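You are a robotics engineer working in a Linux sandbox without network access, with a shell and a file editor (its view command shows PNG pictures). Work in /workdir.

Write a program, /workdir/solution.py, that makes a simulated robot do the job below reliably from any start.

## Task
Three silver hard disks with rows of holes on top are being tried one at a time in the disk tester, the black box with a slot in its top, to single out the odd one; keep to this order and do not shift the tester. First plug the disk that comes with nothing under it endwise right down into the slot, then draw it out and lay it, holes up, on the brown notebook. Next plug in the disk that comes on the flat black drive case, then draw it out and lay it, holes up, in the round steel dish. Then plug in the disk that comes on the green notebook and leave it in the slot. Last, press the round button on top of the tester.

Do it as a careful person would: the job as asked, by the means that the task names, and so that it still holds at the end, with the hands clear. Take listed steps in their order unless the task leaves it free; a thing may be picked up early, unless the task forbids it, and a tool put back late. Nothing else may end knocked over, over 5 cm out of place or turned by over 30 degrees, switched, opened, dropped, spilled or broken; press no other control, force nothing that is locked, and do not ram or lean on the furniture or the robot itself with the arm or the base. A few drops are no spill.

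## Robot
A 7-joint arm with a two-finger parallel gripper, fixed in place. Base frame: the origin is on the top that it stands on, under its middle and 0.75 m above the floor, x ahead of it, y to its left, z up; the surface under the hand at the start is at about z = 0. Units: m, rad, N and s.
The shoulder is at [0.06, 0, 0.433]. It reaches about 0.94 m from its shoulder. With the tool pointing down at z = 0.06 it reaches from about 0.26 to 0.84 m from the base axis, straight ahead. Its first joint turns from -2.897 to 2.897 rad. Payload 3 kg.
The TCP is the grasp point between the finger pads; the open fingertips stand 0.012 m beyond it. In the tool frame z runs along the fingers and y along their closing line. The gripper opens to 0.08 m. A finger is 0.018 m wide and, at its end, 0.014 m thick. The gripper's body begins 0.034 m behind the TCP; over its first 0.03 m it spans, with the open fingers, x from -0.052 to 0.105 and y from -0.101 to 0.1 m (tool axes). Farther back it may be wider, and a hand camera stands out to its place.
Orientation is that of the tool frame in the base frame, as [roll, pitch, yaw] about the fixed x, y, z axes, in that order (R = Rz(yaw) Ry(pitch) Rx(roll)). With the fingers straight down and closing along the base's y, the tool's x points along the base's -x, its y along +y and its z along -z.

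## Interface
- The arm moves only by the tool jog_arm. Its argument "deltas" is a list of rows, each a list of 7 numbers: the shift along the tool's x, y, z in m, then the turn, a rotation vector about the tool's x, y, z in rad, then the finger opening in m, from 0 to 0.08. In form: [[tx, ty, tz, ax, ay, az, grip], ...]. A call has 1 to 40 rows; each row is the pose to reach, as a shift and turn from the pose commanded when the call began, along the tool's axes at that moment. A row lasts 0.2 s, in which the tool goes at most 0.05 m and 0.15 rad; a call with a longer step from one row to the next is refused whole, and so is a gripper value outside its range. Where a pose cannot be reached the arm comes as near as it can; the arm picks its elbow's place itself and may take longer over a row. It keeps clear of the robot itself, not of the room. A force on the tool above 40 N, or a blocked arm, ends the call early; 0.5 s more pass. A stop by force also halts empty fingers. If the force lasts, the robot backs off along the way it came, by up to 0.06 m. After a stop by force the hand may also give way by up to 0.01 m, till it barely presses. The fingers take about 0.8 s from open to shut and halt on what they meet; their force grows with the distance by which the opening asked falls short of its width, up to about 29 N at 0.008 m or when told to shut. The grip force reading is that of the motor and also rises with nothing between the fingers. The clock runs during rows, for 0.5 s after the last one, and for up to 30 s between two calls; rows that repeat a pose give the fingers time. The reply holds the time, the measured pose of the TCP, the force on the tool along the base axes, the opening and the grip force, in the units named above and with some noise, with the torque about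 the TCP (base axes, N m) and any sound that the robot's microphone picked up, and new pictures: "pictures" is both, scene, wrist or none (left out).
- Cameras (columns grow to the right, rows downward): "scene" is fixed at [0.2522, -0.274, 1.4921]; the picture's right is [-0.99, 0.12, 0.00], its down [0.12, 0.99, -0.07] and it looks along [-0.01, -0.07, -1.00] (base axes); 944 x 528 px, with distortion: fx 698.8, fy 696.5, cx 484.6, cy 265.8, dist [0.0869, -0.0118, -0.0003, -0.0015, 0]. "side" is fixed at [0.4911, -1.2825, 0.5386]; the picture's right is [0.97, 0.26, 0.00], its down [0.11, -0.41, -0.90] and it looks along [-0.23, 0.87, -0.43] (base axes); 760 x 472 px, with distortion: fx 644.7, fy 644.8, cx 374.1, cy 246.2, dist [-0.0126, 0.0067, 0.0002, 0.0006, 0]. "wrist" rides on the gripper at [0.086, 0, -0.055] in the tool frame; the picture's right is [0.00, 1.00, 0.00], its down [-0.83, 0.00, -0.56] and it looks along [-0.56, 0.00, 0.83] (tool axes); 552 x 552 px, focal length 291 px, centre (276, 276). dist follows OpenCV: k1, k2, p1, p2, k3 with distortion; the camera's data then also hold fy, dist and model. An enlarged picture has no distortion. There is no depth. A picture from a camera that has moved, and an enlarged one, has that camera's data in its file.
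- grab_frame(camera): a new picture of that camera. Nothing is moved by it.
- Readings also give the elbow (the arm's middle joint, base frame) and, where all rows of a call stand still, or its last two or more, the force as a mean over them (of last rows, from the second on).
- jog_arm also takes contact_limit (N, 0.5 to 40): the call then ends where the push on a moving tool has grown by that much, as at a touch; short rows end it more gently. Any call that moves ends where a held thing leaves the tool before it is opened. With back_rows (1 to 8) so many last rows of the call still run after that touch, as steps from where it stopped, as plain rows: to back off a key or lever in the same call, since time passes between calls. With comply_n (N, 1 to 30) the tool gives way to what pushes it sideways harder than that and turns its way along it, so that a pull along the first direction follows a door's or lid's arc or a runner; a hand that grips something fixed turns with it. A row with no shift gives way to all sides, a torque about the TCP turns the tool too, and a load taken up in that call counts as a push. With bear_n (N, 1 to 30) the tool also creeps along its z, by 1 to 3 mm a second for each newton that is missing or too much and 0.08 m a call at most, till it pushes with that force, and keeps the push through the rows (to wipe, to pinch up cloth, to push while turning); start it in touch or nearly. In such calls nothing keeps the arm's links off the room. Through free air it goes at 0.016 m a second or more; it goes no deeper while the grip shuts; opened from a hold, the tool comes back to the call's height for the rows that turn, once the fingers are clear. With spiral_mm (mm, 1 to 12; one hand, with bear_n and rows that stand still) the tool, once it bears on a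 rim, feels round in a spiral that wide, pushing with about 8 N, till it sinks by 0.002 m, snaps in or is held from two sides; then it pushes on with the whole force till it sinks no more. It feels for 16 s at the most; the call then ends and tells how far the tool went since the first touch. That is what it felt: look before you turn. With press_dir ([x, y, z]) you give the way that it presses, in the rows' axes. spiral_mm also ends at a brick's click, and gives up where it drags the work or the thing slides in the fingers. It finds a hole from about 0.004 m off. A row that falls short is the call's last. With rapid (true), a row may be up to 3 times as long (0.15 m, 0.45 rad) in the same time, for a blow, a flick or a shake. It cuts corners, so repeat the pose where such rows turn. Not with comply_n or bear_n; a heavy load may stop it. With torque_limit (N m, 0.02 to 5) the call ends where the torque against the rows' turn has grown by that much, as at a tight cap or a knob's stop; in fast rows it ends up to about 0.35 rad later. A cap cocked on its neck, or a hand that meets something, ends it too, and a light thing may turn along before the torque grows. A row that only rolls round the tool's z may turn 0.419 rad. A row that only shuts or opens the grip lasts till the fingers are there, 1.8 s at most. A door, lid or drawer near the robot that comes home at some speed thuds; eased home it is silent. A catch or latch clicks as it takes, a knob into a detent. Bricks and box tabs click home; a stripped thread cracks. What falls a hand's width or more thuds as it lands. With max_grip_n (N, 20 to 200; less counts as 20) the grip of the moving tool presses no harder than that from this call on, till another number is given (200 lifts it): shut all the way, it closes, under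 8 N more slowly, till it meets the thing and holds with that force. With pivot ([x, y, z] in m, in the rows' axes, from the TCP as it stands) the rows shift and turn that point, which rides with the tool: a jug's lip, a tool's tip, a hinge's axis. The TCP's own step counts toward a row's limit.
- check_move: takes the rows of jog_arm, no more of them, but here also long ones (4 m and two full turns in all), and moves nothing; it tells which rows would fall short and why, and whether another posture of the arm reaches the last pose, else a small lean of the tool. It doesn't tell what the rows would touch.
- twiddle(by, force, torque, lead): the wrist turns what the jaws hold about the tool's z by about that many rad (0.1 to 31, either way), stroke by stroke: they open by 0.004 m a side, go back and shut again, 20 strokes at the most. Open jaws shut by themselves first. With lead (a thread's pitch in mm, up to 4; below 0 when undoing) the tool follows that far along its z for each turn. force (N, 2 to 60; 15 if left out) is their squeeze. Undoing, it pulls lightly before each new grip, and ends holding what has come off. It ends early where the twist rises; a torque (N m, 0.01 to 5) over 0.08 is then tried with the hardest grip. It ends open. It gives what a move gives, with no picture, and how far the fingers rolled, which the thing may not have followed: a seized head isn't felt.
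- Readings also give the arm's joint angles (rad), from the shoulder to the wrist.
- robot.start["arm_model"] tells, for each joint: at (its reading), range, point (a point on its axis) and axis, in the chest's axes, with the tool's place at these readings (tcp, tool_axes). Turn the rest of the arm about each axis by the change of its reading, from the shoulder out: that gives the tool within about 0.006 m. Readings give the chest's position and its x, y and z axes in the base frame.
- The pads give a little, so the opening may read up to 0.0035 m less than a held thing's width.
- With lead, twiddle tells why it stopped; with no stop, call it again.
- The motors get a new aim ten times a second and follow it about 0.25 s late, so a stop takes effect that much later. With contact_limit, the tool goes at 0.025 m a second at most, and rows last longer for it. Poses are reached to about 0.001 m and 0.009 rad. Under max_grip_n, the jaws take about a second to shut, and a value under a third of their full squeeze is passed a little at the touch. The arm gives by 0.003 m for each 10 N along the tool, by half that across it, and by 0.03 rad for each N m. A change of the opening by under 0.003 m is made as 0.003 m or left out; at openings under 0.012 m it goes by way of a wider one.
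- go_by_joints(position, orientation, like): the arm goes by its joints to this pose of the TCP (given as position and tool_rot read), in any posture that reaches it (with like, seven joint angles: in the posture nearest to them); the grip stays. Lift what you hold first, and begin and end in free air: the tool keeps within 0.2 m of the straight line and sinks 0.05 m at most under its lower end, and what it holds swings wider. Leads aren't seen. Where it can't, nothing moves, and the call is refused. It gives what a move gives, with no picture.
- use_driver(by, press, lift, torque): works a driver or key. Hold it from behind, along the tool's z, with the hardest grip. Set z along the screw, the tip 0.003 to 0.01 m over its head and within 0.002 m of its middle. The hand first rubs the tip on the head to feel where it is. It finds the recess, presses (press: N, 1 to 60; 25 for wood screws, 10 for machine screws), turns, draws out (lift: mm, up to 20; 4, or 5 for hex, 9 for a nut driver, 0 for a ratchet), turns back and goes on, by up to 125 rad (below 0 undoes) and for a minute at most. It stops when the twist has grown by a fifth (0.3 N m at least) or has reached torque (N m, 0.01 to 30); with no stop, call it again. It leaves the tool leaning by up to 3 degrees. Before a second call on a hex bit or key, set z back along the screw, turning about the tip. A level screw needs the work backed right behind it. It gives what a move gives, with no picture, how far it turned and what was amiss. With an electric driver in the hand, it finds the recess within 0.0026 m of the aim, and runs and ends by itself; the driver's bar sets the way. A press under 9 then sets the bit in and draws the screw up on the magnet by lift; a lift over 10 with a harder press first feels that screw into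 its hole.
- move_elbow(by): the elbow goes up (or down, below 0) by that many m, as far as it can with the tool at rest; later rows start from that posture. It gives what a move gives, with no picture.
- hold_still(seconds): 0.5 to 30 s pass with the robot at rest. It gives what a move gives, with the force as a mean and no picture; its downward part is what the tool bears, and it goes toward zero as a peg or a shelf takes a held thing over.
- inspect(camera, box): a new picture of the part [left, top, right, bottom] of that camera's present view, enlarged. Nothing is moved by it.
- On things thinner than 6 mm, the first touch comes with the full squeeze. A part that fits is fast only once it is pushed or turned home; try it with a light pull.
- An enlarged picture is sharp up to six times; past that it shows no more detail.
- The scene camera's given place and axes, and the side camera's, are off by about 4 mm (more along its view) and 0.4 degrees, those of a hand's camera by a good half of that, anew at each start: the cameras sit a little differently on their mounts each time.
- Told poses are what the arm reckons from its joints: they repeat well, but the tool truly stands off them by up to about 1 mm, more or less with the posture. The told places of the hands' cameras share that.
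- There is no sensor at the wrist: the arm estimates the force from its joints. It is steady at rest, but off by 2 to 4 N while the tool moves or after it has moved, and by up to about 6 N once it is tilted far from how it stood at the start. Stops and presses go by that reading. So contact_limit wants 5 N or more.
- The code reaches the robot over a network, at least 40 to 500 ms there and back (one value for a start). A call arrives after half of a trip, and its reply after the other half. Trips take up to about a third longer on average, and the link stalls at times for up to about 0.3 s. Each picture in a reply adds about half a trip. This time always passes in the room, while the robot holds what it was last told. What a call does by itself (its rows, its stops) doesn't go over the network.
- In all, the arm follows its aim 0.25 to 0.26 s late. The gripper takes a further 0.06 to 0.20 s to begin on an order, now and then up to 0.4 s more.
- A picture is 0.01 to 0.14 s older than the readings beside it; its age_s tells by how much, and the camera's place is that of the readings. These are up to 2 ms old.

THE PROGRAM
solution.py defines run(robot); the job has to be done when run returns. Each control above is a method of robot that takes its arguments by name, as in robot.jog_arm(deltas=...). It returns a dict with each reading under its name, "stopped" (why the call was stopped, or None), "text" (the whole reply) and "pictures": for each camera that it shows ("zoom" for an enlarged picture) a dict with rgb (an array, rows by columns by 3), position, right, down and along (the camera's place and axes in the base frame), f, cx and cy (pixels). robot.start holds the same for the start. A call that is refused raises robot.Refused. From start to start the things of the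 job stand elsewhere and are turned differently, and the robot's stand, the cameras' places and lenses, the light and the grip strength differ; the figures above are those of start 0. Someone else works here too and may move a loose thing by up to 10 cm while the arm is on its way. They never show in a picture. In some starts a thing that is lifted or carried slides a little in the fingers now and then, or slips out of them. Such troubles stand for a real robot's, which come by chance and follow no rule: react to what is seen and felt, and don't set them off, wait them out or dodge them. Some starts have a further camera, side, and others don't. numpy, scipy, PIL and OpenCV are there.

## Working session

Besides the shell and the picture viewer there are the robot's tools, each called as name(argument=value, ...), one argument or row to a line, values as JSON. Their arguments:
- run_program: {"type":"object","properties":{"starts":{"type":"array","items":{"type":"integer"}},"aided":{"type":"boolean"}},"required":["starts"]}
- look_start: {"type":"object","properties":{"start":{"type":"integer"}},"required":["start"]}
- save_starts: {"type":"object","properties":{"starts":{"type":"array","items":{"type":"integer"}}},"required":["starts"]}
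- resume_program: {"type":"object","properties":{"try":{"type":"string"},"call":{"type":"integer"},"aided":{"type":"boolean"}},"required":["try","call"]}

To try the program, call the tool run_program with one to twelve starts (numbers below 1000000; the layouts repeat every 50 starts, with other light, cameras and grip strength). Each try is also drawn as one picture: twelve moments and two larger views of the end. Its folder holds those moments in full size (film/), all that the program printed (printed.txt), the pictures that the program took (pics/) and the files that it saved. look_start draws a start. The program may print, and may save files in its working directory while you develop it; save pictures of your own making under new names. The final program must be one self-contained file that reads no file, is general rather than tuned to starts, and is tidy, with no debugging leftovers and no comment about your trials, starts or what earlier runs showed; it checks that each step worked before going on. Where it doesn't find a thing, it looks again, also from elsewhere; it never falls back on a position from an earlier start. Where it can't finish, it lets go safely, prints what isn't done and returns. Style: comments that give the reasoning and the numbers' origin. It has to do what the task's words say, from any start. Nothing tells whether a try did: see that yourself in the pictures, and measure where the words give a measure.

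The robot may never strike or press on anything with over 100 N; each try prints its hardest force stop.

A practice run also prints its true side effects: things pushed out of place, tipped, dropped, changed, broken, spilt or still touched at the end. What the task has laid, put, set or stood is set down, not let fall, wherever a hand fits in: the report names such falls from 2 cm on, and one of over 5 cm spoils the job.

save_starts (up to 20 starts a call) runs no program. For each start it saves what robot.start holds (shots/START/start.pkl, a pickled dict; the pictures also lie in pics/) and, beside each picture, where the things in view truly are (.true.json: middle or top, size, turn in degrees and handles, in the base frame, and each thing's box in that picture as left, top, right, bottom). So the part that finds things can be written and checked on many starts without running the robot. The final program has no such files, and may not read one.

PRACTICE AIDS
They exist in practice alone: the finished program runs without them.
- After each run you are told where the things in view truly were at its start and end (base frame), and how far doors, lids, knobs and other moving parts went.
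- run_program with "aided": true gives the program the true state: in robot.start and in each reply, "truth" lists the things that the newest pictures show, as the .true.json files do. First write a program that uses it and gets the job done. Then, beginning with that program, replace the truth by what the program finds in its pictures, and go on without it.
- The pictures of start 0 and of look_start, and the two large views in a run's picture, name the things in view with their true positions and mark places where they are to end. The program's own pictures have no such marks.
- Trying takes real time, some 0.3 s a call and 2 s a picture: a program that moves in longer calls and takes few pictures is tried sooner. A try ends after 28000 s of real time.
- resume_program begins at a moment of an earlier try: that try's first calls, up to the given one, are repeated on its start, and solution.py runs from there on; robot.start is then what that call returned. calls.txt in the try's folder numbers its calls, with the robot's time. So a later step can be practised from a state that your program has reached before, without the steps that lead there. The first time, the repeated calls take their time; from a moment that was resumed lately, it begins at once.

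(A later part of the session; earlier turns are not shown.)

```bash
cd /workdir/dev; wc -l parts/*; cat parts/00_doc.py parts/10_geom.py parts/20_arm.py
```

```text
    8 parts/00_doc.py
  139 parts/10_geom.py
  264 parts/20_arm.py
   77 parts/30_shapes.py
  240 parts/40_view.py
  212 parts/50_eyes.py
  741 parts/60_job.py
 1681 total
"""Try three hard disks in the disk tester, lay the first two aside, and press the tester's button.

Things are found by fitting their outlines to the edges in a picture: roughly in the fixed cameras,
then to about a millimetre in the hand camera, just before each is handled. A disk lies flat but is
plugged in on end, and the shelf over the tester allows no grip that does both, so on its way in and
out it is stood on the bench and taken anew. Every step is checked by eye or by touch. After a
failure the hand lets go, looks for what is missing, and the step starts over from what it sees.
"""
from contextlib import suppress
from itertools import product

import cv2
import numpy as np
from scipy import fft, ndimage
from scipy.optimize import least_squares
from scipy.spatial.transform import Rotation

# ---------------------------------------------------------------- geometry
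# A pose is a 4 x 4 matrix; units are m, rad and N unless a name says degrees.

X, Y, Z = np.eye(3)


def unit(v):
    return np.asarray(v, float) / np.linalg.norm(v)


def pose(R, p=(0, 0, 0)):
    T = np.eye(4)
    T[:3, :3], T[:3, 3] = R, p
    return T


def shift(v):
    return pose(np.eye(3), v)


def turn(rotvec):
    return pose(Rotation.from_rotvec(rotvec).as_matrix())


def level(x, y, z, yaw):
    return shift([x, y, z]) @ turn(yaw * Z)


def axes(x, z, p=(0, 0, 0)):
    """The pose at p whose z axis is z and whose x axis is as near to x as can be."""
    z = unit(z)
    x = unit(x - z * np.dot(x, z))
    return pose(np.column_stack([x, np.cross(z, x), z]), p)


def inv(T):
    return pose(T[:3, :3].T, -T[:3, :3].T @ T[:3, 3])


def apply(T, points):
    return np.asarray(points) @ T[:3, :3].T + T[:3, 3]


def rotvec(T):
    return Rotation.from_matrix(T[:3, :3]).as_rotvec()


def motion(six):
    """A shift and then a turn, from six numbers."""
    return shift(six[:3]) @ turn(six[3:])


def twist(T):
    return np.concatenate([T[:3, 3], rotvec(T)])


def yaw_of(T):
    return np.arctan2(T[1, 0], T[0, 0])


def apart(A, B):
    """Distance and angle between two poses."""
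    return np.linalg.norm(A[:3, 3] - B[:3, 3]), np.linalg.norm(rotvec(inv(A) @ B))


def change(A, B):
    """About how far the rim of a thing moves between two poses."""
    distance, angle = apart(A, B)
    return distance + 0.05 * angle


def beside(A, B):
    """Distance between two poses as seen from above."""
    return np.linalg.norm(A[:2, 3] - B[:2, 3])


def lean(A, B):
    """Angle between two poses, leaving out any turn about the vertical."""
    return np.arccos(np.clip(A[2, :3] @ B[2, :3], -1, 1))


def levelled(T, rest):
    """The pose T, turned the shortest way until it leans just as the pose rest does."""
    up = T[:3, :3] @ rest[2, :3]
    axis = np.cross(up, Z)
    return pose(turn(axis / np.sinc(lean(T, rest) / np.pi))[:3, :3] @ T[:3, :3], T[:3, 3])


def raised(T, height):
    return shift(height * Z) @ T


def at_height(T, height):
    return raised(T, height - T[2, 3])


def box_points(low, high, step=0.025):
    """Points along the twelve edges of a box."""
    ticks = [np.linspace(a, b, int(np.ceil((b - a) / step)) + 1) for a, b in zip(low, high)]
    points = np.array(np.meshgrid(*ticks)).reshape(3, -1).T
    return points[((points == low) | (points == high)).sum(1) >= 2]


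def box_gap(points, T, low, high):
    """Signed distance of points from a box that is given in the frame T."""
    local = (points - T[:3, 3]) @ T[:3, :3]
    out = np.maximum(np.array(low) - local, local - np.array(high))
    return np.linalg.norm(np.maximum(out, 0), axis=-1) + np.minimum(out.max(-1), 0)


def gaps(points, boxes):
    """The least distance from a set of points, or from each of a stack of sets, to any of the boxes."""
    return np.min([box_gap(points, *box).min(-1) for box in boxes], axis=0)


class Trouble(Exception):
    """A step did not work; the caller looks again and retries, or gives up."""


class Refusal(Trouble):
    """The robot would not carry out a call; nothing has moved."""


class Dropped(Trouble):
    """The disk has left the fingers."""


FAILURES = Trouble, ValueError, cv2.error  # a fit to a degenerate picture raises the last two


# ---------------------------------------------------------------- the arm
# The hand's outline in tool axes: body, the small box on its back, and the camera.
# The outer limits are those of the data sheet, the rest is read off pictures of the hand.
HAND = np.vstack([box_points([-0.02, -0.102, -0.1], [0.02, 0.102, -0.034]),
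                  box_points([-0.052, -0.018, -0.082], [-0.03, 0.018, -0.042]),
                  box_points([0.075, -0.015, -0.082], [0.105, 0.015, -0.046])])
FINGERS = np.vstack([box_points([-0.009, y, -0.034], [0.009, y + 0.016, 0.012], 0.01) for y in (0.04, -0.056)])
WRIST = box_points([-0.045, -0.045, -0.33], [0.045, 0.045, -0.12], 0.05)  # roughly, for sifting poses
OPEN, SHUT = 0.08, 0.0
TOUCH = 6  # N; the force reading cannot tell less


class Planner:
    """Postures and joint paths that keep the whole arm off a list of boxes (pose, low, high)."""

    def __init__(self, start):
        model = start["arm_model"]
        chest = pose(np.array(start["chest axes"]).T, start["chest position"])
        self.at = np.array(model["at"])
        self.low, self.high = np.array(model["range"]).T
        self.points = apply(chest, model["point"])
        self.axes = np.array([unit(chest[:3, :3] @ a) for a in model["axis"]])
        self.tool = chest @ axes(np.array(model["tool_axes"][0]), model["tool_axes"][2], model["tcp"])
        self.random = np.random.default_rng(0)
        self.known = []  # postures found lately; as first guesses they keep plans and moves alike
        self.refused = []  # postures that the robot would not go to

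    def forward(self, Q):
        """Tool positions, tool axes, joint points and joint axes for rows of joint angles."""
        Q = np.atleast_2d(Q)
        R, t = np.tile(np.eye(3), (len(Q), 1, 1)), np.zeros((len(Q), 3))
        points, spins = np.empty((2, len(Q), 7, 3))
        for j, (point, axis) in enumerate(zip(self.points, self.axes)):
            points[:, j], spins[:, j] = R @ point + t, R @ axis
            K, angle = np.cross(np.eye(3), axis), (Q[:, j] - self.at[j])[:, None, None]
            R = R @ (np.eye(3) + np.sin(angle) * K + (1 - np.cos(angle)) * (K @ K))
            t = points[:, j] - R @ point
        return R @ self.tool[:3, 3] + t, R @ self.tool[:3, :3], points, spins

    def tool_at(self, q):
        p, R, _, _ = self.forward(q)
        return pose(R[0], p[0])

    def jacobian(self, Q):
        """Tool poses and transposed Jacobians; a radian counts as 0.3 m, the hand's length."""
        p, R, points, spins = self.forward(Q)
        return p, R, np.concatenate([np.cross(spins, p[:, None] - points), 0.3 * spins], 2)

    def inverse(self, T, Q):
        """Damped least squares from each row of Q. Gives the joint angles and which of them reach T."""
        Q = np.array(np.atleast_2d(Q), float)
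        for _ in range(40):
            p, R, J = self.jacobian(Q)
            twist = Rotation.from_matrix(T[:3, :3] @ R.transpose(0, 2, 1)).as_rotvec()
            miss = np.hstack([T[:3, 3] - p, 0.3 * twist])
            size = np.linalg.norm(miss, axis=1)
            if size.max() < 1e-4:
                break
            damped = J.transpose(0, 2, 1) @ J + (1e-4 + 0.02 * size)[:, None, None] * np.eye(6)
            step = (J @ np.linalg.solve(damped, miss[..., None]))[..., 0]
            step /= np.maximum(1, np.abs(step).max(1, keepdims=True) / 0.4)
            Q = np.clip(Q + step, self.low + 0.03, self.high - 0.03)
        return Q, size < 5e-4

    def clearance(self, Q, boxes, carried=None):
        """For each posture the least gap from the links (as balls) and the hand to the bench and boxes."""
        p, R, points, spins = self.forward(Q)
        elbow, wrist, z = points[:, 3], points[:, 4], R[:, :, 2]
        hinge, forearm, flex = spins[:, 3], spins[:, 4], spins[:, 5]
        balls = [(elbow + 0.045 * hinge, 0.07), (elbow - 0.045 * hinge, 0.07),
                 (wrist - 0.3 * forearm, 0.065), (wrist - 0.23 * forearm, 0.062),
                 (wrist - 0.16 * forearm + 0.045 * flex, 0.05), (wrist - 0.085 * forearm + 0.08 * flex, 0.042),
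                 (wrist + 0.07 * flex, 0.064), (wrist, 0.058), (p - 0.125 * z + 0.062 * R[:, :, 1], 0.032)]
        balls += [(p - back * z, 0.05) for back in (0.125, 0.165, 0.205, 0.25)]
        outline = HAND if carried is None else np.vstack([HAND, carried])
        centres = np.concatenate([np.stack([c for c, _ in balls], 1), p[:, None] + outline @ R.transpose(0, 2, 1)], 1)
        radii = np.concatenate([[r for _, r in balls], np.zeros(len(outline))])
        gap = (centres[..., 2] - radii).min(1)
        for box in boxes:
            gap = np.minimum(gap, (box_gap(centres, *box) - radii).min(1))
        return gap

    def rate(self, poses, boxes, now, Q):
        """From the guesses Q, postures that let the tool glide through the poses, with their costs and gaps."""
        path = []
        for T in poses:
            Q, good = self.inverse(T, Q)
            good &= (np.abs(Q[:, 2]) < 1.5) & (Q[:, 1] > -1.0)  # elbow up
            if path:
                good &= np.abs(Q - path[-1]).max(1) < 1.0
            if not good.any():
                return Q[:1], np.array([np.inf]), np.array([-np.inf])
            path = [rows[good] for rows in path + [Q]]
            Q = path[-1]
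        path = np.array(path)
        flat = path.reshape(-1, 7)
        gap = self.clearance(flat, boxes).reshape(len(poses), -1).min(0)
        margin = np.minimum(path - self.low, self.high - path).min((0, 2))
        agility = np.linalg.svd(self.jacobian(flat)[2], compute_uv=False)[:, -1].reshape(len(poses), -1).min(0)
        # Room comes first, then distance from joint limits and singular postures, then a short way there.
        cost = (100 * np.maximum(0, 0.03 - gap) + 300 * np.maximum(0, 0.015 - gap)
                + 10 * np.maximum(0, 0.35 - margin) + 40 * np.maximum(0, 0.07 - agility)
                + 0.7 * np.abs(path[0, :, 2]) + 0.3 * np.linalg.norm(path[0] - now, axis=1))
        for q in self.refused:
            cost += 3 * np.maximum(0, 1 - np.abs(path[0] - q).max(1) / 0.6)
        return path[0], cost, gap

    def posture(self, poses, boxes, now, rounds):
        """The best posture from which the tool can glide through the poses: (cost, gap, joint angles).
        The first round guesses at random; further rounds also search near the best so far."""
        kept, near = np.vstack([now, *self.known]), np.empty((0, 7))
        for _ in range(rounds):
            Q = self.random.uniform(self.low, self.high, (60, 7))
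            Q[:, 1:4] = self.random.uniform([0, -1.2, 1], [1.4, 1.2, 2.7], (60, 3))
            Q[:, 0] = np.arctan2(poses[0][1, 3], poses[0][0, 3] - self.points[0, 0]) - Q[:, 2]
            Q, cost, gap = self.rate(poses, boxes, now, np.vstack([kept, near, Q]))
            order = np.argsort(cost)
            kept = Q[order[:10]]
            near = kept[self.random.integers(len(kept), size=40)] + self.random.normal(0, 0.15, (40, 7))
        self.known = [q for q in self.known[-30:] if np.abs(q - kept[0]).max() > 0.15] + [kept[0]]
        return cost[order[0]], gap[order[0]], kept[0]

    def route(self, start, goal, boxes, carried, fence):
        """Corners of a clear path in joint space: straight if that is clear, else by one or two ways round.
        The tool keeps inside the box fence if it can, and else strays from it as little as it can."""
        ends = np.array([start, goal])
        need = min(0.02, self.clearance(ends, boxes, carried).min() - 0.003)

        def stray(Q):
            return box_gap(self.forward(Q)[0], *fence).clip(0)

        def clear(a, b, limit):
            Q = np.linspace(a, b, 2 + int(np.abs(b - a).max() / 0.05))
            return stray(Q).max() <= limit and self.clearance(Q, boxes, carried).min() >= need

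        for limit in stray(ends).max() + np.array([0.005, 0.04, 0.1, np.inf]):
            if clear(start, goal, limit):
                return [goal]
            for spread in (0.15, 0.3, 0.5, 0.8):
                vias = start + self.random.uniform(0.2, 0.8, (600, 1)) * (goal - start) + self.random.normal(0, spread, (600, 7))
                vias = np.clip(vias, self.low + 0.1, self.high - 0.1)
                vias = vias[stray(vias) <= limit][:150]
                vias = vias[self.clearance(vias, boxes, carried) > 0.025]
                vias = vias[np.argsort(np.linalg.norm(vias - start, axis=1) + np.linalg.norm(vias - goal, axis=1))][:30]
                first = [k for k, via in enumerate(vias) if clear(start, via, limit)]
                last = [k for k, via in enumerate(vias) if clear(via, goal, limit)]
                for way in [[k] for k in first if k in last] + [[i, k] for i in first[:4] for k in last[:4]]:
                    if clear(vias[way[0]], vias[way[-1]], limit):
                        return [*vias[way], goal]
        raise Trouble("no clear way for the arm")


class Arm:
    """The robot's controls in terms of tool poses in the base frame."""

    def __init__(self, robot):
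        self.robot = robot
        self.planner = Planner(robot.start)
        self.grip, self.holding, self.clicked = OPEN, False, False
        self.note(robot.start)

    def note(self, reply):
        self.tool = pose(Rotation.from_euler("xyz", reply["tool_rot"]).as_matrix(), reply["position"])
        self.joints = np.array(reply["joint angles"])
        self.push = reply["force"][2]
        self.opening = reply["opening"]

    def call(self, control, **arguments):
        """Use a control and take in its readings."""
        try:
            reply = getattr(self.robot, control)(**arguments)
        except self.robot.Refused as refusal:
            raise Refusal(f"{control} was refused: {refusal}")
        if "position" not in reply:  # a picture comes without readings
            return reply
        self.note(reply)
        self.clicked |= any(line.startswith("heard") and "click" in line for line in reply["text"].splitlines())
        if self.holding and (self.opening < 0.06 or "left the tool" in (reply["stopped"] or "")):
            self.holding = False
            raise Dropped("the disk slipped out of the fingers")
        return reply

    def glide(self, T, step=0.03, limit=None, **extra):
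        """Go straight to T by rows of at most step; tell whether a touch of limit newtons stopped it."""
        way = twist(inv(self.tool) @ T)
        count = int(np.ceil(max(np.linalg.norm(way[:3]) / step, np.linalg.norm(way[3:]) / 0.1, 1)))
        rows = [(way * k / count).tolist() + [self.grip] for k in range(1, min(count, 39) + 1)]
        if limit is not None:
            extra["contact_limit"] = limit
        if self.call("jog_arm", deltas=rows + rows[-1:], **extra)["stopped"]:
            return True
        return self.glide(T, step, **extra) if count > 39 else False

    def move(self, T, step=0.03, within=0.002):
        """Go straight to T through free air, and take out the millimetre by which a move may miss."""
        for _ in range(3):
            distance, angle = apart(self.tool, T)
            if distance < within and angle < 10 * within:
                return
            if self.glide(T, step):
                raise Trouble("the arm was stopped on its way")
        if apart(self.tool, T)[0] > 0.003:
            raise Trouble("the arm did not get where it was sent")

    def lift(self, height, step=0.02, limit=None):
        """Shift the arm's aim straight up, or down if negative; tell whether a touch stopped it."""
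        return self.glide(raised(self.tool, height), step, limit)

    def lower(self, T, limit, step=0.002, slack=0.0):
        """Feel the way down to T; tell whether something bore the hand before it got there.
        The force reading wanders by some newtons on the move, so a stop higher than slack is tried again."""
        for _ in range(2):
            if not self.glide(T, step, limit):
                return False
            if self.tool[2, 3] < T[2, 3] + slack:
                break
        return True

    def feel_down(self, T, margin, step):
        """Feel the way down to a thing that is expected at T, give or take margin: first to just above
        it, where the aim is made exact, then by short steps. Tell whether something bore the hand."""
        if self.lower(raised(T, margin), TOUCH + 3, 0.005):
            return True
        self.move(raised(T, margin), within=0.001)
        return self.lower(raised(T, -0.008), TOUCH, step, 0.011)

    def bear(self, force, free):
        """From a touch, push down until force is reached or something clicks, then ease off. free is
        the force reading in free air. The arm is a spring of about 7 N for each of these 3 mm steps."""
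        self.clicked = False
        for _ in range(7):
            self.lift(-0.003)
            if self.push - free > force or self.clicked:
                break
        for _ in range(7):
            if self.push - free < 7:
                break
            self.lift(0.003)

    def wipe(self, way, force):
        """From a touch, go along way while pressing down with force."""
        self.glide(shift(way) @ self.tool, 0.005, bear_n=force, press_dir=(-self.tool[2, :3]).tolist())

    def fingers(self, opening):
        self.grip, self.holding = opening, False
        self.call("jog_arm", deltas=[[0.0] * 6 + [opening]] * 3)

    def swing(self, corners, T):
        """Go by the joints through the postures corners, the last of which puts the tool at T."""
        for corner in corners:
            # Short legs keep the arm on the path that was checked.
            legs = 1 + int(np.abs(corner - self.joints).max() / 0.8)
            for q in np.linspace(self.joints, corner, legs + 1)[1:]:
                aim = T if np.allclose(q, corners[-1]) else self.planner.tool_at(q)
                angles = Rotation.from_matrix(aim[:3, :3]).as_euler("xyz")
                try:
                    reply = self.call("go_by_joints", position=aim[:3, 3].tolist(), orientation=angles.tolist(), like=q.tolist())
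                except Refusal:
                    self.planner.refused.append(corners[-1])
                    raise
                if reply["stopped"]:
                    raise Trouble("the arm was stopped on its way")
```

```bash
cd /workdir/dev; cat parts/60_job.py | head -420
```

```text
# ---------------------------------------------------------------- grips and the workplace
# A grip is the tool's pose in the disk's frame. The fingers always close on the disk's long sides.

def grip(degrees, along, height=None, spare=0.001):
    """The tool leans by degrees from straight onto the holes toward the connector. Without a height,
    the fingertips end spare above whatever the disk lies on."""
    sin, cos = np.sin(np.radians(degrees)), np.cos(np.radians(degrees))
    height = 0.012 * cos + 0.009 * sin + spare - THICK if height is None else height
    return axes(cos * Y + sin * Z, sin * Y - cos * Z, [0, along, height])


def fingertips(point, ahead, degrees, roll=0):
    """The tool pose that puts the lowest edge of the shut fingertips on a point. They point down,
    by degrees ahead and by roll degrees aside."""
    sin, cos = np.sin(np.radians(degrees)), np.cos(np.radians(degrees))
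    T = axes(ahead, sin * ahead - cos * Z, point) @ turn(np.radians(roll) * X)
    return T @ shift([*np.sign(T[2, :2].round(3)) * [0.009, 0.012], -0.012])


# At 37 degrees the hand clears the bench both with the disk lying and with it standing, and the
# camera faces the holes. In the slot that grip would put the hand behind the tester, under the shelf,
# so the disk is stood on its end and taken anew from its back, with the tool 28 degrees off the vertical.
FLAT_GRIP, END_GRIP = grip(37, -0.026), grip(118, -0.029, -0.008)
BACK_GRIP = shift(-THICK * Z) @ HOLES_DOWN @ FLAT_GRIP
# For a disk that has fallen beside something, or out of reach of the usual grips.
ODD_GRIPS = [face @ end @ grip(degrees, along, spare=0.002) for face in (np.eye(4), shift(-THICK * Z) @ HOLES_DOWN)
             for end in (np.eye(4), turn(np.pi * Z)) for degrees in (37, 10) for along in (-0.026, 0.0, 0.03)]
# The slot is keyed: the holes face away from the button. The lip at the connector adds 0.4 mm on their side.
SEATED = shift([0, -0.0004, SLOT_FLOOR]) @ UPRIGHT


def overhead(place):
    """Tool poses with the camera 0.26 m above a place, from where it shows half a metre of the bench."""
    return [level(*place[:2], 0.16, yaw) @ FLAT_GRIP for yaw in YAWS]


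def aslant(place, yaws):
    """Tool poses from which the camera looks down on a place at 45 degrees, heading as the y axis of a
    frame with one of the yaws. A disk that stands or leans shows its face only so."""
    return [level(*place[:2], 0.05, yaw) @ turn(np.pi / 4 * X) @ turn(roll * Z) @ raised(FLAT_GRIP, 0.15)
            for yaw in yaws for roll in (0, np.pi)]


# What the arm has to keep off, measured in pictures of the workplace: boxes in the base frame ...
STAND = [(np.eye(4), [-0.25, -0.135, 0], [0.16, 0.215, 0.1]), (np.eye(4), [-0.1, -0.085, 0], [0.135, 0.085, 0.5])]
LOW_THINGS = np.eye(4), [-2, -2, -1], [2, 2, 0.035]  # the layer in which small things lie about
# ... and boxes in the bench's frame, which is the tester's as it first stands.
SHELF = [-1.5, 0.018, 0.29], [0.33, 0.5, 0.345]
FURNITURE = [SHELF,
             ([-1.5, 0.1, 0.3], [0.33, 0.5, 0.62]),  # things on the shelf
             ([-0.6, 0.0, 0], [-0.255, 0.3, 0.29]),  # loudspeaker
             ([0.295, 0.065, 0], [0.33, 0.4, 0.3]),  # the shelf's side
             ([0.35, -0.16, 0], [0.9, 0.4, 0.4]),  # cabinet
             ([-0.23, -0.135, 0], [-0.17, 0.11, 0.044]),  # power strip
             ([-0.22, -0.035, 0.03], [-0.17, 0.1, 0.095]),  # its switch and the mains adapter
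             ([-0.17, -0.025, 0.03], [-0.13, 0.01, 0.085]),  # the cord, where it hangs in the air
             ([-0.13, 0.02, 0], [-0.06, 0.07, 0.02]),  # ... and where it lies
             ([0.045, -0.34, 0], [0.255, -0.28, 0.019])]  # battery
# A disk is carried low and well inside the bench's edges (in front, and at x = 0.335), in case it should fall.
FRONT_EDGE = -0.63
CARRYING_SPACE = [-0.28, FRONT_EDGE + 0.1, 0], [0.25, 0.05, 0.19]
ANYWHERE = np.eye(4), [-2, -2, -2], [2, 2, 2]
OVER_SLOT = 0.045  # this far above its seat a disk clears the tester by 10 mm, and the camera the shelf by 23 mm
OVER_PLACE = 0.045  # ... and the dish's rim by 25 mm
YAWS = np.radians(np.arange(0, 360, 30))


# ---------------------------------------------------------------- the job

class Job:
    def __init__(self, robot):
        self.arm = Arm(robot)
        self.planner, self.eyes = self.arm.planner, Eyes(self.arm)
        self.fixed_cameras = [camera for camera in ("scene", "side") if camera in robot.start["pictures"]]
        self.tester, self.notebook, self.dish = Tester("the tester"), Notebook("the brown notebook"), Dish("the dish")
        self.disks = [Disk(f"the {which} disk") for which in ("first", "second", "third")]
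        self.things = [self.tester, self.notebook, self.dish, *self.disks]
        self.bench = None
        self.held, self.in_hand = None, None  # the disk in the fingers, and its pose in the tool's frame
        self.supports = []  # boxes round what the disks came on, and round whatever was felt on the bench
        self.blocked = []  # grips that the fingers could not get down to
        # Drawn in to 0.33 m from the base axis, the hand is clear of the shelf in any direction.
        self.drawn_in = pose(self.arm.tool[:3, :3], [*0.33 * unit(self.arm.tool[:2, 3]), 0.36])

    # ------------------------------------------------------------ getting about

    def room(self):
        return STAND + ([] if self.bench is None else [(self.bench, *box) for box in FURNITURE])

    def loose(self, *but):
        """Boxes round the things of the job, and round what the disks came on."""
        return self.supports + [box for thing in self.things for box in thing.boxes()
                                if thing is not self.held and thing not in but]

    def load(self):
        """The fingers and what they hold, as points in the tool's frame."""
        return FINGERS if self.held is None else np.vstack([FINGERS, apply(self.in_hand, box_points(*DISK_BOX))])

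    def plan(self, poses, *but, now=None, rounds=1):
        """Cost and posture for gliding through the poses; the cost is infinite where there is no room."""
        now = self.arm.joints if now is None else now
        cost, gap, joints = self.planner.posture(poses, self.room() + self.loose(*but), now, rounds)
        return (cost, joints) if gap > 0.005 else (np.inf, None)

    def over_slot(self, T):
        return self.tester.pose is not None and beside(T, self.tester.pose) < 0.06 and T[2, 3] < 0.2

    def in_slot(self, disk):
        """Whether a disk's connector end is inside the tester's body, which it can only be in the slot."""
        end = apply(disk.pose, [0, HALF_LENGTH, -THICK / 2])
        return box_gap(end, self.tester.pose, *TESTER_BOX) < -0.007 and lean(disk.pose, UPRIGHT) < 0.4

    def in_front(self, T, distance=0.08):
        return shift(-distance * self.tester.pose[:3, 1]) @ T

    def rise(self):
        """Go straight up until fingers and load are clear of everything, or as far as the shelf allows."""
        heights, joints, rows = np.arange(0, 0.15, 0.005), self.arm.joints, []
        for height in heights:
            rows.append(joints := self.planner.inverse(raised(self.arm.tool, height), joints)[0][0])
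        below = self.planner.clearance(np.array(rows), self.loose() + [LOW_THINGS], self.load())
        above = self.planner.clearance(np.array(rows), [] if self.bench is None else [(self.bench, *SHELF)]) - 0.012
        height = heights[np.minimum(np.minimum(below, np.minimum.accumulate(above)), 0.03).argmax()]
        if self.held and self.over_slot(self.arm.tool):
            # A disk comes out of its connector at about 5 N; much more would move the tester.
            if height and self.arm.lift(height, 0.005, 15):
                raise Trouble("the disk sticks in the slot")
        elif height:
            self.arm.move(raised(self.arm.tool, height), 0.02)

    def withdraw(self):
        self.rise()
        if self.over_slot(self.arm.tool):
            if self.held:
                # The tester slides too easily for a disk that is still in it to be felt, so this is seen to.
                self.look()
                if gaps(apply(self.held.pose, box_points(*DISK_BOX)), self.tester.boxes()) < 0.003:
                    raise Trouble(f"{self.held.name} has slid too far to clear the tester")
            self.arm.move(self.in_front(self.arm.tool))

    def travel(self, poses, *but):
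        """Take the tool to the first of the poses, in a posture from which it can glide through the rest.
        There is little room over the tester, so the hand goes in and out from the front, in a straight line."""
        self.withdraw()
        way = [self.in_front(poses[0])] + poses if self.over_slot(poses[0]) else poses
        boxes = self.room() + self.loose() + [LOW_THINGS]
        fence = (self.bench, *CARRYING_SPACE) if self.held else ANYWHERE
        for _ in range(3):
            _, joints = self.plan(way, *but, rounds=5)
            if joints is not None:
                with suppress(Refusal):  # the next plan takes another posture
                    self.arm.swing(self.planner.route(self.arm.joints, joints, boxes, self.load(), fence), way[0])
                    return self.arm.move(poses[0])
        raise Trouble("there is no room for the arm")

    def visit(self, options):
        """Go to the handiest of these poses; tell whether the arm got there."""
        costs = [self.plan([T])[0] for T in options]
        with suppress(Trouble):
            if np.isfinite(min(costs)):
                self.travel([options[np.argmin(costs)]])
                return True
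        return False

    # ------------------------------------------------------------ looking

    def vantages(self, near=None):
        """Name cameras to look through, one after the other, and move the arm so that each shows more."""
        def from_hand(stations):
            return ("wrist" for options in stations if self.visit(options))

        if near is not None:
            yield from from_hand([overhead(near)] + [aslant(near, yaws) for yaws in YAWS.reshape(4, 3)])
        yield "scene"
        start = np.arctan2(self.drawn_in[1, 3], self.drawn_in[0, 3])
        # Swung to either side of the work, the arm frees the view of the fixed cameras.
        for swing in (0, 0.9, -0.9) if self.bench is None else yaw_of(self.bench) + np.radians([90, -25]) - start:
            if self.visit([turn((swing + more) * Z) @ self.drawn_in for more in (-0.1, 0, 0.1)]):
                yield from self.fixed_cameras + ["wrist"]
        if self.bench is not None:  # these places cover the bench within reach
            places = apply(self.bench, [[0.05, -0.45, 0], [0.13, -0.16, 0], [-0.14, -0.25, 0], [-0.1, -0.15, 0]])
            yield from from_hand([overhead(place) for place in places])
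            yield from from_hand([aslant(place, yaws) for place in places[:3] for yaws in YAWS.reshape(3, 4)])

    def look_round(self, thing, count=1):
        """Search the bench for count things that look like this one; yields each picture's full set."""
        near = None if thing.pose is None else thing.pose[:3, 3]
        for camera in self.vantages(near):
            view = self.eyes.view(camera)
            if camera == "wrist":
                middle, half = view.ahead(), 0.3
            elif near is not None:
                middle, half = near, 0.35
            else:
                middle, half = (self.drawn_in[:3, 3], 0.7) if self.bench is None else (apply(self.bench, -0.25 * Y), 0.45)
            found = self.eyes.search(thing, view, camera, middle, half, self.twins(thing), count)
            if len(found) == count:
                yield found
        raise Trouble(f"{thing.name} is nowhere to be seen")

    def twins(self, thing):
        return [other.pose for other in self.things
                if type(other) is type(thing) and other is not thing and other.pose is not None]

    def find(self, thing):
        _, T, _ = next(self.look_round(thing))[0]
        thing.pose, thing.lost = thing.settled(T), False

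    def floor(self, T):
        """The height under which a disk at T is hidden."""
        return TESTER_TOP + 0.001 if self.tester.pose is not None and beside(T, self.tester.pose) < 0.03 else -1.0

    def look(self):
        """A picture from the hand. A held disk may have slid along its length, or swung about the line
        between the fingers, so its place in the hand is measured anew each time. Slid by one row of
        holes, it still scores nearly 0.7 at its old place, so only 0.8 ends the search."""
        view = self.eyes.view()
        if self.held:
            found, spread = [], np.array([0.001, 0.003, 0.003, 0.1, 0.01, 0.01])
            for wider, swing, slide in [(1, 0, 0)] + [(2, a, b) for a in (0, 0.45, -0.45) for b in (0, 0.012, 0.024)]:
                in_hand = turn(swing * Y) @ self.in_hand @ shift(slide * Y)
                guess = self.arm.tool @ in_hand
                found.append(view.track(DISK, guess, wider * spread, self.floor(guess), inv(in_hand)[:3, 3]))
                if found[-1][0] > 0.8:
                    break
            score, T = max(found, key=lambda match: match[0])
            if score < 0.68:
                self.arm.call("hold_still", seconds=1.0)  # if it has just fallen, the fingers now close
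                raise Trouble(f"{self.held.name} is not seen in the fingers")
            self.held.pose, self.in_hand = T, inv(self.arm.tool) @ T
            view.hide(T, DISK_BOX)
        return view

    def sight(self, thing, view):
        """Measure a thing in a picture from the hand, also if someone has moved it by the 10 cm that
        they may. Tells how far it was from where it was thought to be."""
        found, is_disk = [], isinstance(thing, Disk)
        seated = is_disk and thing.lost and self.over_slot(thing.pose)  # it may have dropped into the slot
        guess = self.tester.pose @ SEATED if seated else thing.pose
        score, T = thing.match(view, guess, floor=self.floor(guess) if is_disk else -1.0)
        expected = (seated or not thing.lost) and apart(T, guess)[0] < 0.015
        if thing.convincing(score, T, view, expected):
            found.append((score, T))
        if not thing.convincing(score - 0.12, T, view, expected):  # a weak match may be a partial one
            places = self.eyes.search(thing, view, "wrist", thing.pose[:3, 3], 0.14, self.twins(thing))
            found += [place[:2] for place in places]
        thing.lost = not found
        if thing.lost:
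            raise Trouble(f"{thing.name} is not where it was")
        _, T = max(found, key=lambda place: place[0])
        before, thing.pose = thing.pose, thing.settled(T)
        return change(before, thing.pose)

    def relocate(self, thing):
        """Look for a lost thing from where the hand is, then from elsewhere."""
        if self.over_slot(thing.pose):
            self.visit(aslant(self.tester.pose[:3, 3], yaw_of(self.tester.pose) + np.array([-0.2, 0, 0.2])))
        try:
            self.sight(thing, self.look())
        except Trouble:
            self.find(thing)

    def sort_disks(self):
        """Find the three disks, and tell them apart by what they lie on: the greenest surround is the
        notebook's, and the drive case holds its disk 16 mm higher than the bare bench does."""
        sample = Disk("a row of three disks")
        sample.rests, sample.spread, sample.least = [raised(HOLES_UP, 0.008)], (0.005, 0.005, 0.012, 0.01, 0.01, 0.08), 0.8
        rim = edge_rect(shift(-THICK * Z), 0.044, 0.062)[:, :3]
        for found in self.look_round(sample, 3):
            greenness = [view.colour(apply(T, rim)) @ [-0.5, 1, -0.5] for _, T, view in found]
            _, third, _ = found.pop(np.argmax(greenness))
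            first, second = sorted((T for _, T, _ in found), key=lambda T: T[2, 3])
            if second[2, 3] - first[2, 3] > 0.007:
                break
        for disk, T, height in zip(self.disks, (first, second, third), (0.0, 0.016, 0.007)):
            under = level(*T[:2, 3], height, yaw_of(T))
            disk.pose, disk.lost = under @ HOLES_UP, False
            self.supports.append((under, [-0.046, -0.071, -height], [0.046, 0.061, 0]))

    def survey(self):
        if self.bench is None:
            self.find(self.tester)
            self.bench = self.tester.pose
        if self.disks[0].pose is None:
            self.sort_disks()
        for thing in (self.notebook, self.dish):
            if thing.lost:
                self.find(thing)

    def calibrate(self):
        """The hand camera's told place is off by some millimetres, and the open fingers have only 4 mm
        to spare at each side of a disk. So look at the first disk from several sides."""
        disk, sightings = self.disks[0], []
        sides = [(0, 0), (45, 0), (45, 35), (-45, 35), (-45, 0)] + [(yaw, tip) for tip in (20, 0) for yaw in (90, -90, 180, 135, -135)]
        for yaw, tip in np.radians(sides):
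            if len(sightings) < 5 and self.visit([disk.pose @ turn(yaw * Z) @ turn(-tip * X) @ raised(FLAT_GRIP, 0.08)]):
                view = self.look()
                if self.sight(disk, view) > 0.015:
                    sightings = []
                sightings.append((view, view.fit(DISK, disk.pose, disk.spread)[1]))
        if len(sightings) < 3:
            raise Trouble("too few views of the first disk")
        self.eyes.calibrate(sightings)

    def view_tester(self):
        """A picture of the tester from the front, with the hand well clear of it."""
        self.travel([self.in_front(raised(self.tester.pose @ SEATED @ END_GRIP, OVER_SLOT + 0.01), 0.1)])
        return self.look()

    def register(self):
        """All that a fixed camera showed is off together, by up to 2 cm, which is as much as the hand
        has to spare under the shelf. A close look at the tester takes that error out."""
        self.sight(self.tester, self.view_tester())
        if beside(self.tester.pose, self.bench) < 0.03:  # else someone has moved it
            correction, self.bench = self.tester.pose @ inv(self.bench), self.tester.pose
            correction[2, 3] = 0
            self.supports = [(correction @ T, low, high) for T, low, high in self.supports]
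            for thing in (self.notebook, self.dish, *self.disks[1:]):
                thing.pose = correction @ thing.pose

    # ------------------------------------------------------------ taking and setting down

    def clear_of(self, points, boxes):
        """Whether points can come down to their place without meeting a box. The last 3 mm are left
        out, since a box that they are to rest on may be that much off."""
        column = points + np.arange(0.003, 0.035, 0.005)[:, None, None] * Z
        return gaps(column, boxes).min() > 0.0005

    def above(self, goal, distance):
        """The pose from which the open fingers come down on goal, square to their closing line."""
        return shift(distance * unit(Z - goal[2, 1] * goal[:3, 1])) @ goal

    def approach(self, goal):
        """Tool poses from which a disk is looked at and then taken at goal."""
        headroom = (self.tester.pose @ SEATED @ END_GRIP)[2, 3] + OVER_SLOT - goal[2, 3]
        return [self.above(goal, np.clip(headroom, 0.03, 0.07) if self.over_slot(goal) else 0.07), goal]

    def around(self, disk):
        """Boxes round everything but a disk and what it lies in."""
        return [box for box in self.room() + self.loose(disk) if box_gap(disk.pose[:3, 3], *box) > 0]

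    def choose_grip(self, disk, wanted):
        """The wanted grip if there is room for it, else one from which the disk can be stood up, else
        any, else None."""
        if self.in_slot(disk):
            return END_GRIP
        usual, best = [wanted, FLAT_GRIP, END_GRIP, BACK_GRIP], (7, None)
        for rank, option in enumerate(usual + ODD_GRIPS):
            goal = disk.pose @ option
            fingers = apply(goal, FINGERS)
            if (goal[2, 2] < -0.4 and fingers[:, 2].min() > -0.002 and self.clear_of(fingers, self.around(disk))
                    and not any(option is other for other in self.blocked)):
                cost = self.plan(self.approach(goal), disk, rounds=2)[0]
                if rank < len(usual) and cost < 7:
                    return option
                best = min(best, (cost, option), key=lambda pair: pair[0])
        return best[1]

    def stroke(self, points, ways):
        """For the first of the ways that the shut fingertips have room for from one of the points:
        the tool's poses above that point, at it and at the end of the way. None if there is no room."""
        leans = [(degrees, roll) for roll in (0, 18, -18) for degrees in (0, 15, 30, 45)]
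        tips = [(fingertips(point, turn(yaw * Z)[:3, 0], *lean), k / 4 + lean[0] / 60 + abs(lean[1]) / 30)
                for k, point in enumerate(points) for yaw in yaw_of(self.bench) + YAWS for lean in leans]
        boxes = self.room() + self.loose()
        hands = np.array([apply(T, np.vstack([HAND, WRIST])) for T, _ in tips])
        at_start = np.minimum(gaps(hands, boxes), gaps(hands + 0.03 * Z, boxes)).clip(None, hands[..., 2].min(1))
        fits = np.flatnonzero(at_start > 0.005)
        for way in ways if len(fits) else ():
            room = np.min([at_start[fits]] + [gaps(hands[fits] + share * way, boxes) for share in (0.33, 0.67, 1)], axis=0)
            ranked = sorted((tips[k][1] - 100 * min(gap, 0.02), k) for k, gap in zip(fits, room) if gap > 0.005)
            for batch in (ranked[:12], ranked[12::max(len(ranked) // 24, 1)]):
                paths = [[raised(tips[k][0], 0.03), tips[k][0], shift(way) @ tips[k][0]] for _, k in batch]
                costs = [self.plan(path)[0] + rank for path, (rank, _) in zip(paths, batch)]
                if np.isfinite(min(costs, default=np.inf)):
                    return paths[np.argmin(costs)]
        return None

    def remoteness(self, flat, boxes, places):
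        """How far a disk that lies like flat has to be slid from each of the places to reach the open bench.
        The distances spread over a grid; narrow passages count up to threefold, and boxes twentyfold."""
        cell, home = 0.015, self.spots()[0][:3, 3]
        local = np.moveaxis(np.mgrid[-0.4:0.34:cell, FRONT_EDGE:0.25:cell, 0:1], 0, -1)[:, :, 0]
        grid, body = apply(self.bench, local), apply(flat, box_points(*DISK_BOX)) - [*flat[:2, 3], -0.004]
        gap = gaps(grid[..., None, :] + body, boxes)
        toll = cell * np.where(gap > 0, 2 * np.exp(-gap.clip(0) / 0.015), 19)
        far, steps = 100 * np.linalg.norm(grid - home, axis=2), cell * np.hypot(*np.mgrid[-1:2, -1:2])
        for _ in range(120):
            far = np.minimum(far, ndimage.grey_erosion(far, structure=-steps) + toll)
        cells = (apply(inv(self.bench), places) - local[0, 0])[:, :2] / cell
        return ndimage.map_coordinates(far, cells.T, order=1, mode="nearest")

    def drag(self, disk):
        """The hand is 20 cm wide, so a disk that has fallen close to something may allow no grip.
        Then it is slid toward the open bench, with the shut fingertips pressed on its top."""
        boxes, body = self.around(disk), apply(raised(disk.pose, 0.004), box_points(*DISK_BOX))
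        rest = HOLES_UP if disk.pose[2, 2] > 0 else HOLES_DOWN
        flat = at_height(levelled(disk.pose, rest), rest[2, 3])
        ways = np.array([length * turn(yaw * Z)[:3, 0] for length in (0, 0.025, 0.05, 0.08, 0.12) for yaw in yaw_of(self.bench) + YAWS])
        swept = np.array([gaps(body + np.linspace(0.1, 1, 10)[:, None, None] * way, boxes).min() for way in ways])
        far = self.remoteness(flat, boxes, flat[:3, 3] + ways)
        worth = far[0] - far + 50 * np.minimum(swept - min(gaps(body, boxes), 0.002), 0)  # it must not push anything along
        top = [[x, y, rest[2, 3] - THICK] for x, y in ((0, 0), (0, 0.035), (0, -0.035), (0.02, 0), (-0.02, 0))]
        path = self.stroke(apply(disk.pose, top), [ways[k] for k in np.argsort(-worth) if worth[k] > 0.005])
        if path is None:
            raise Trouble(f"there is no room to reach {disk.name}")
        way = path[2][:3, 3] - path[1][:3, 3]
        self.touch(path, disk)
        self.arm.wipe(way, 8)
        return shift(way) @ flat

    def tip_over(self, disk):
        """The fingers cannot span a disk that stands on its long side. Such a one, or one that stands
        out of reach of any grip, is tipped over by its upper edge, toward the open bench if it can be."""
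        boxes, corners = self.around(disk), apply(disk.pose, box_points([-0.036, -HALF_LENGTH, -THICK], DISK_BOX[1], step=1))
        crest, foot = (corners[np.abs(corners[:, 2] - z) < 0.012].mean(0) for z in (corners[:, 2].max(), corners[:, 2].min()))
        options = []
        for side, rest in ((-1, HOLES_UP), (1, HOLES_DOWN)):
            ahead = side * unit(disk.pose[:3, 2] * [1, 1, 0])
            flat = pose(levelled(disk.pose, rest)[:3, :3], [*(foot + crest[2] / 2 * ahead)[:2], rest[2, 3]])
```

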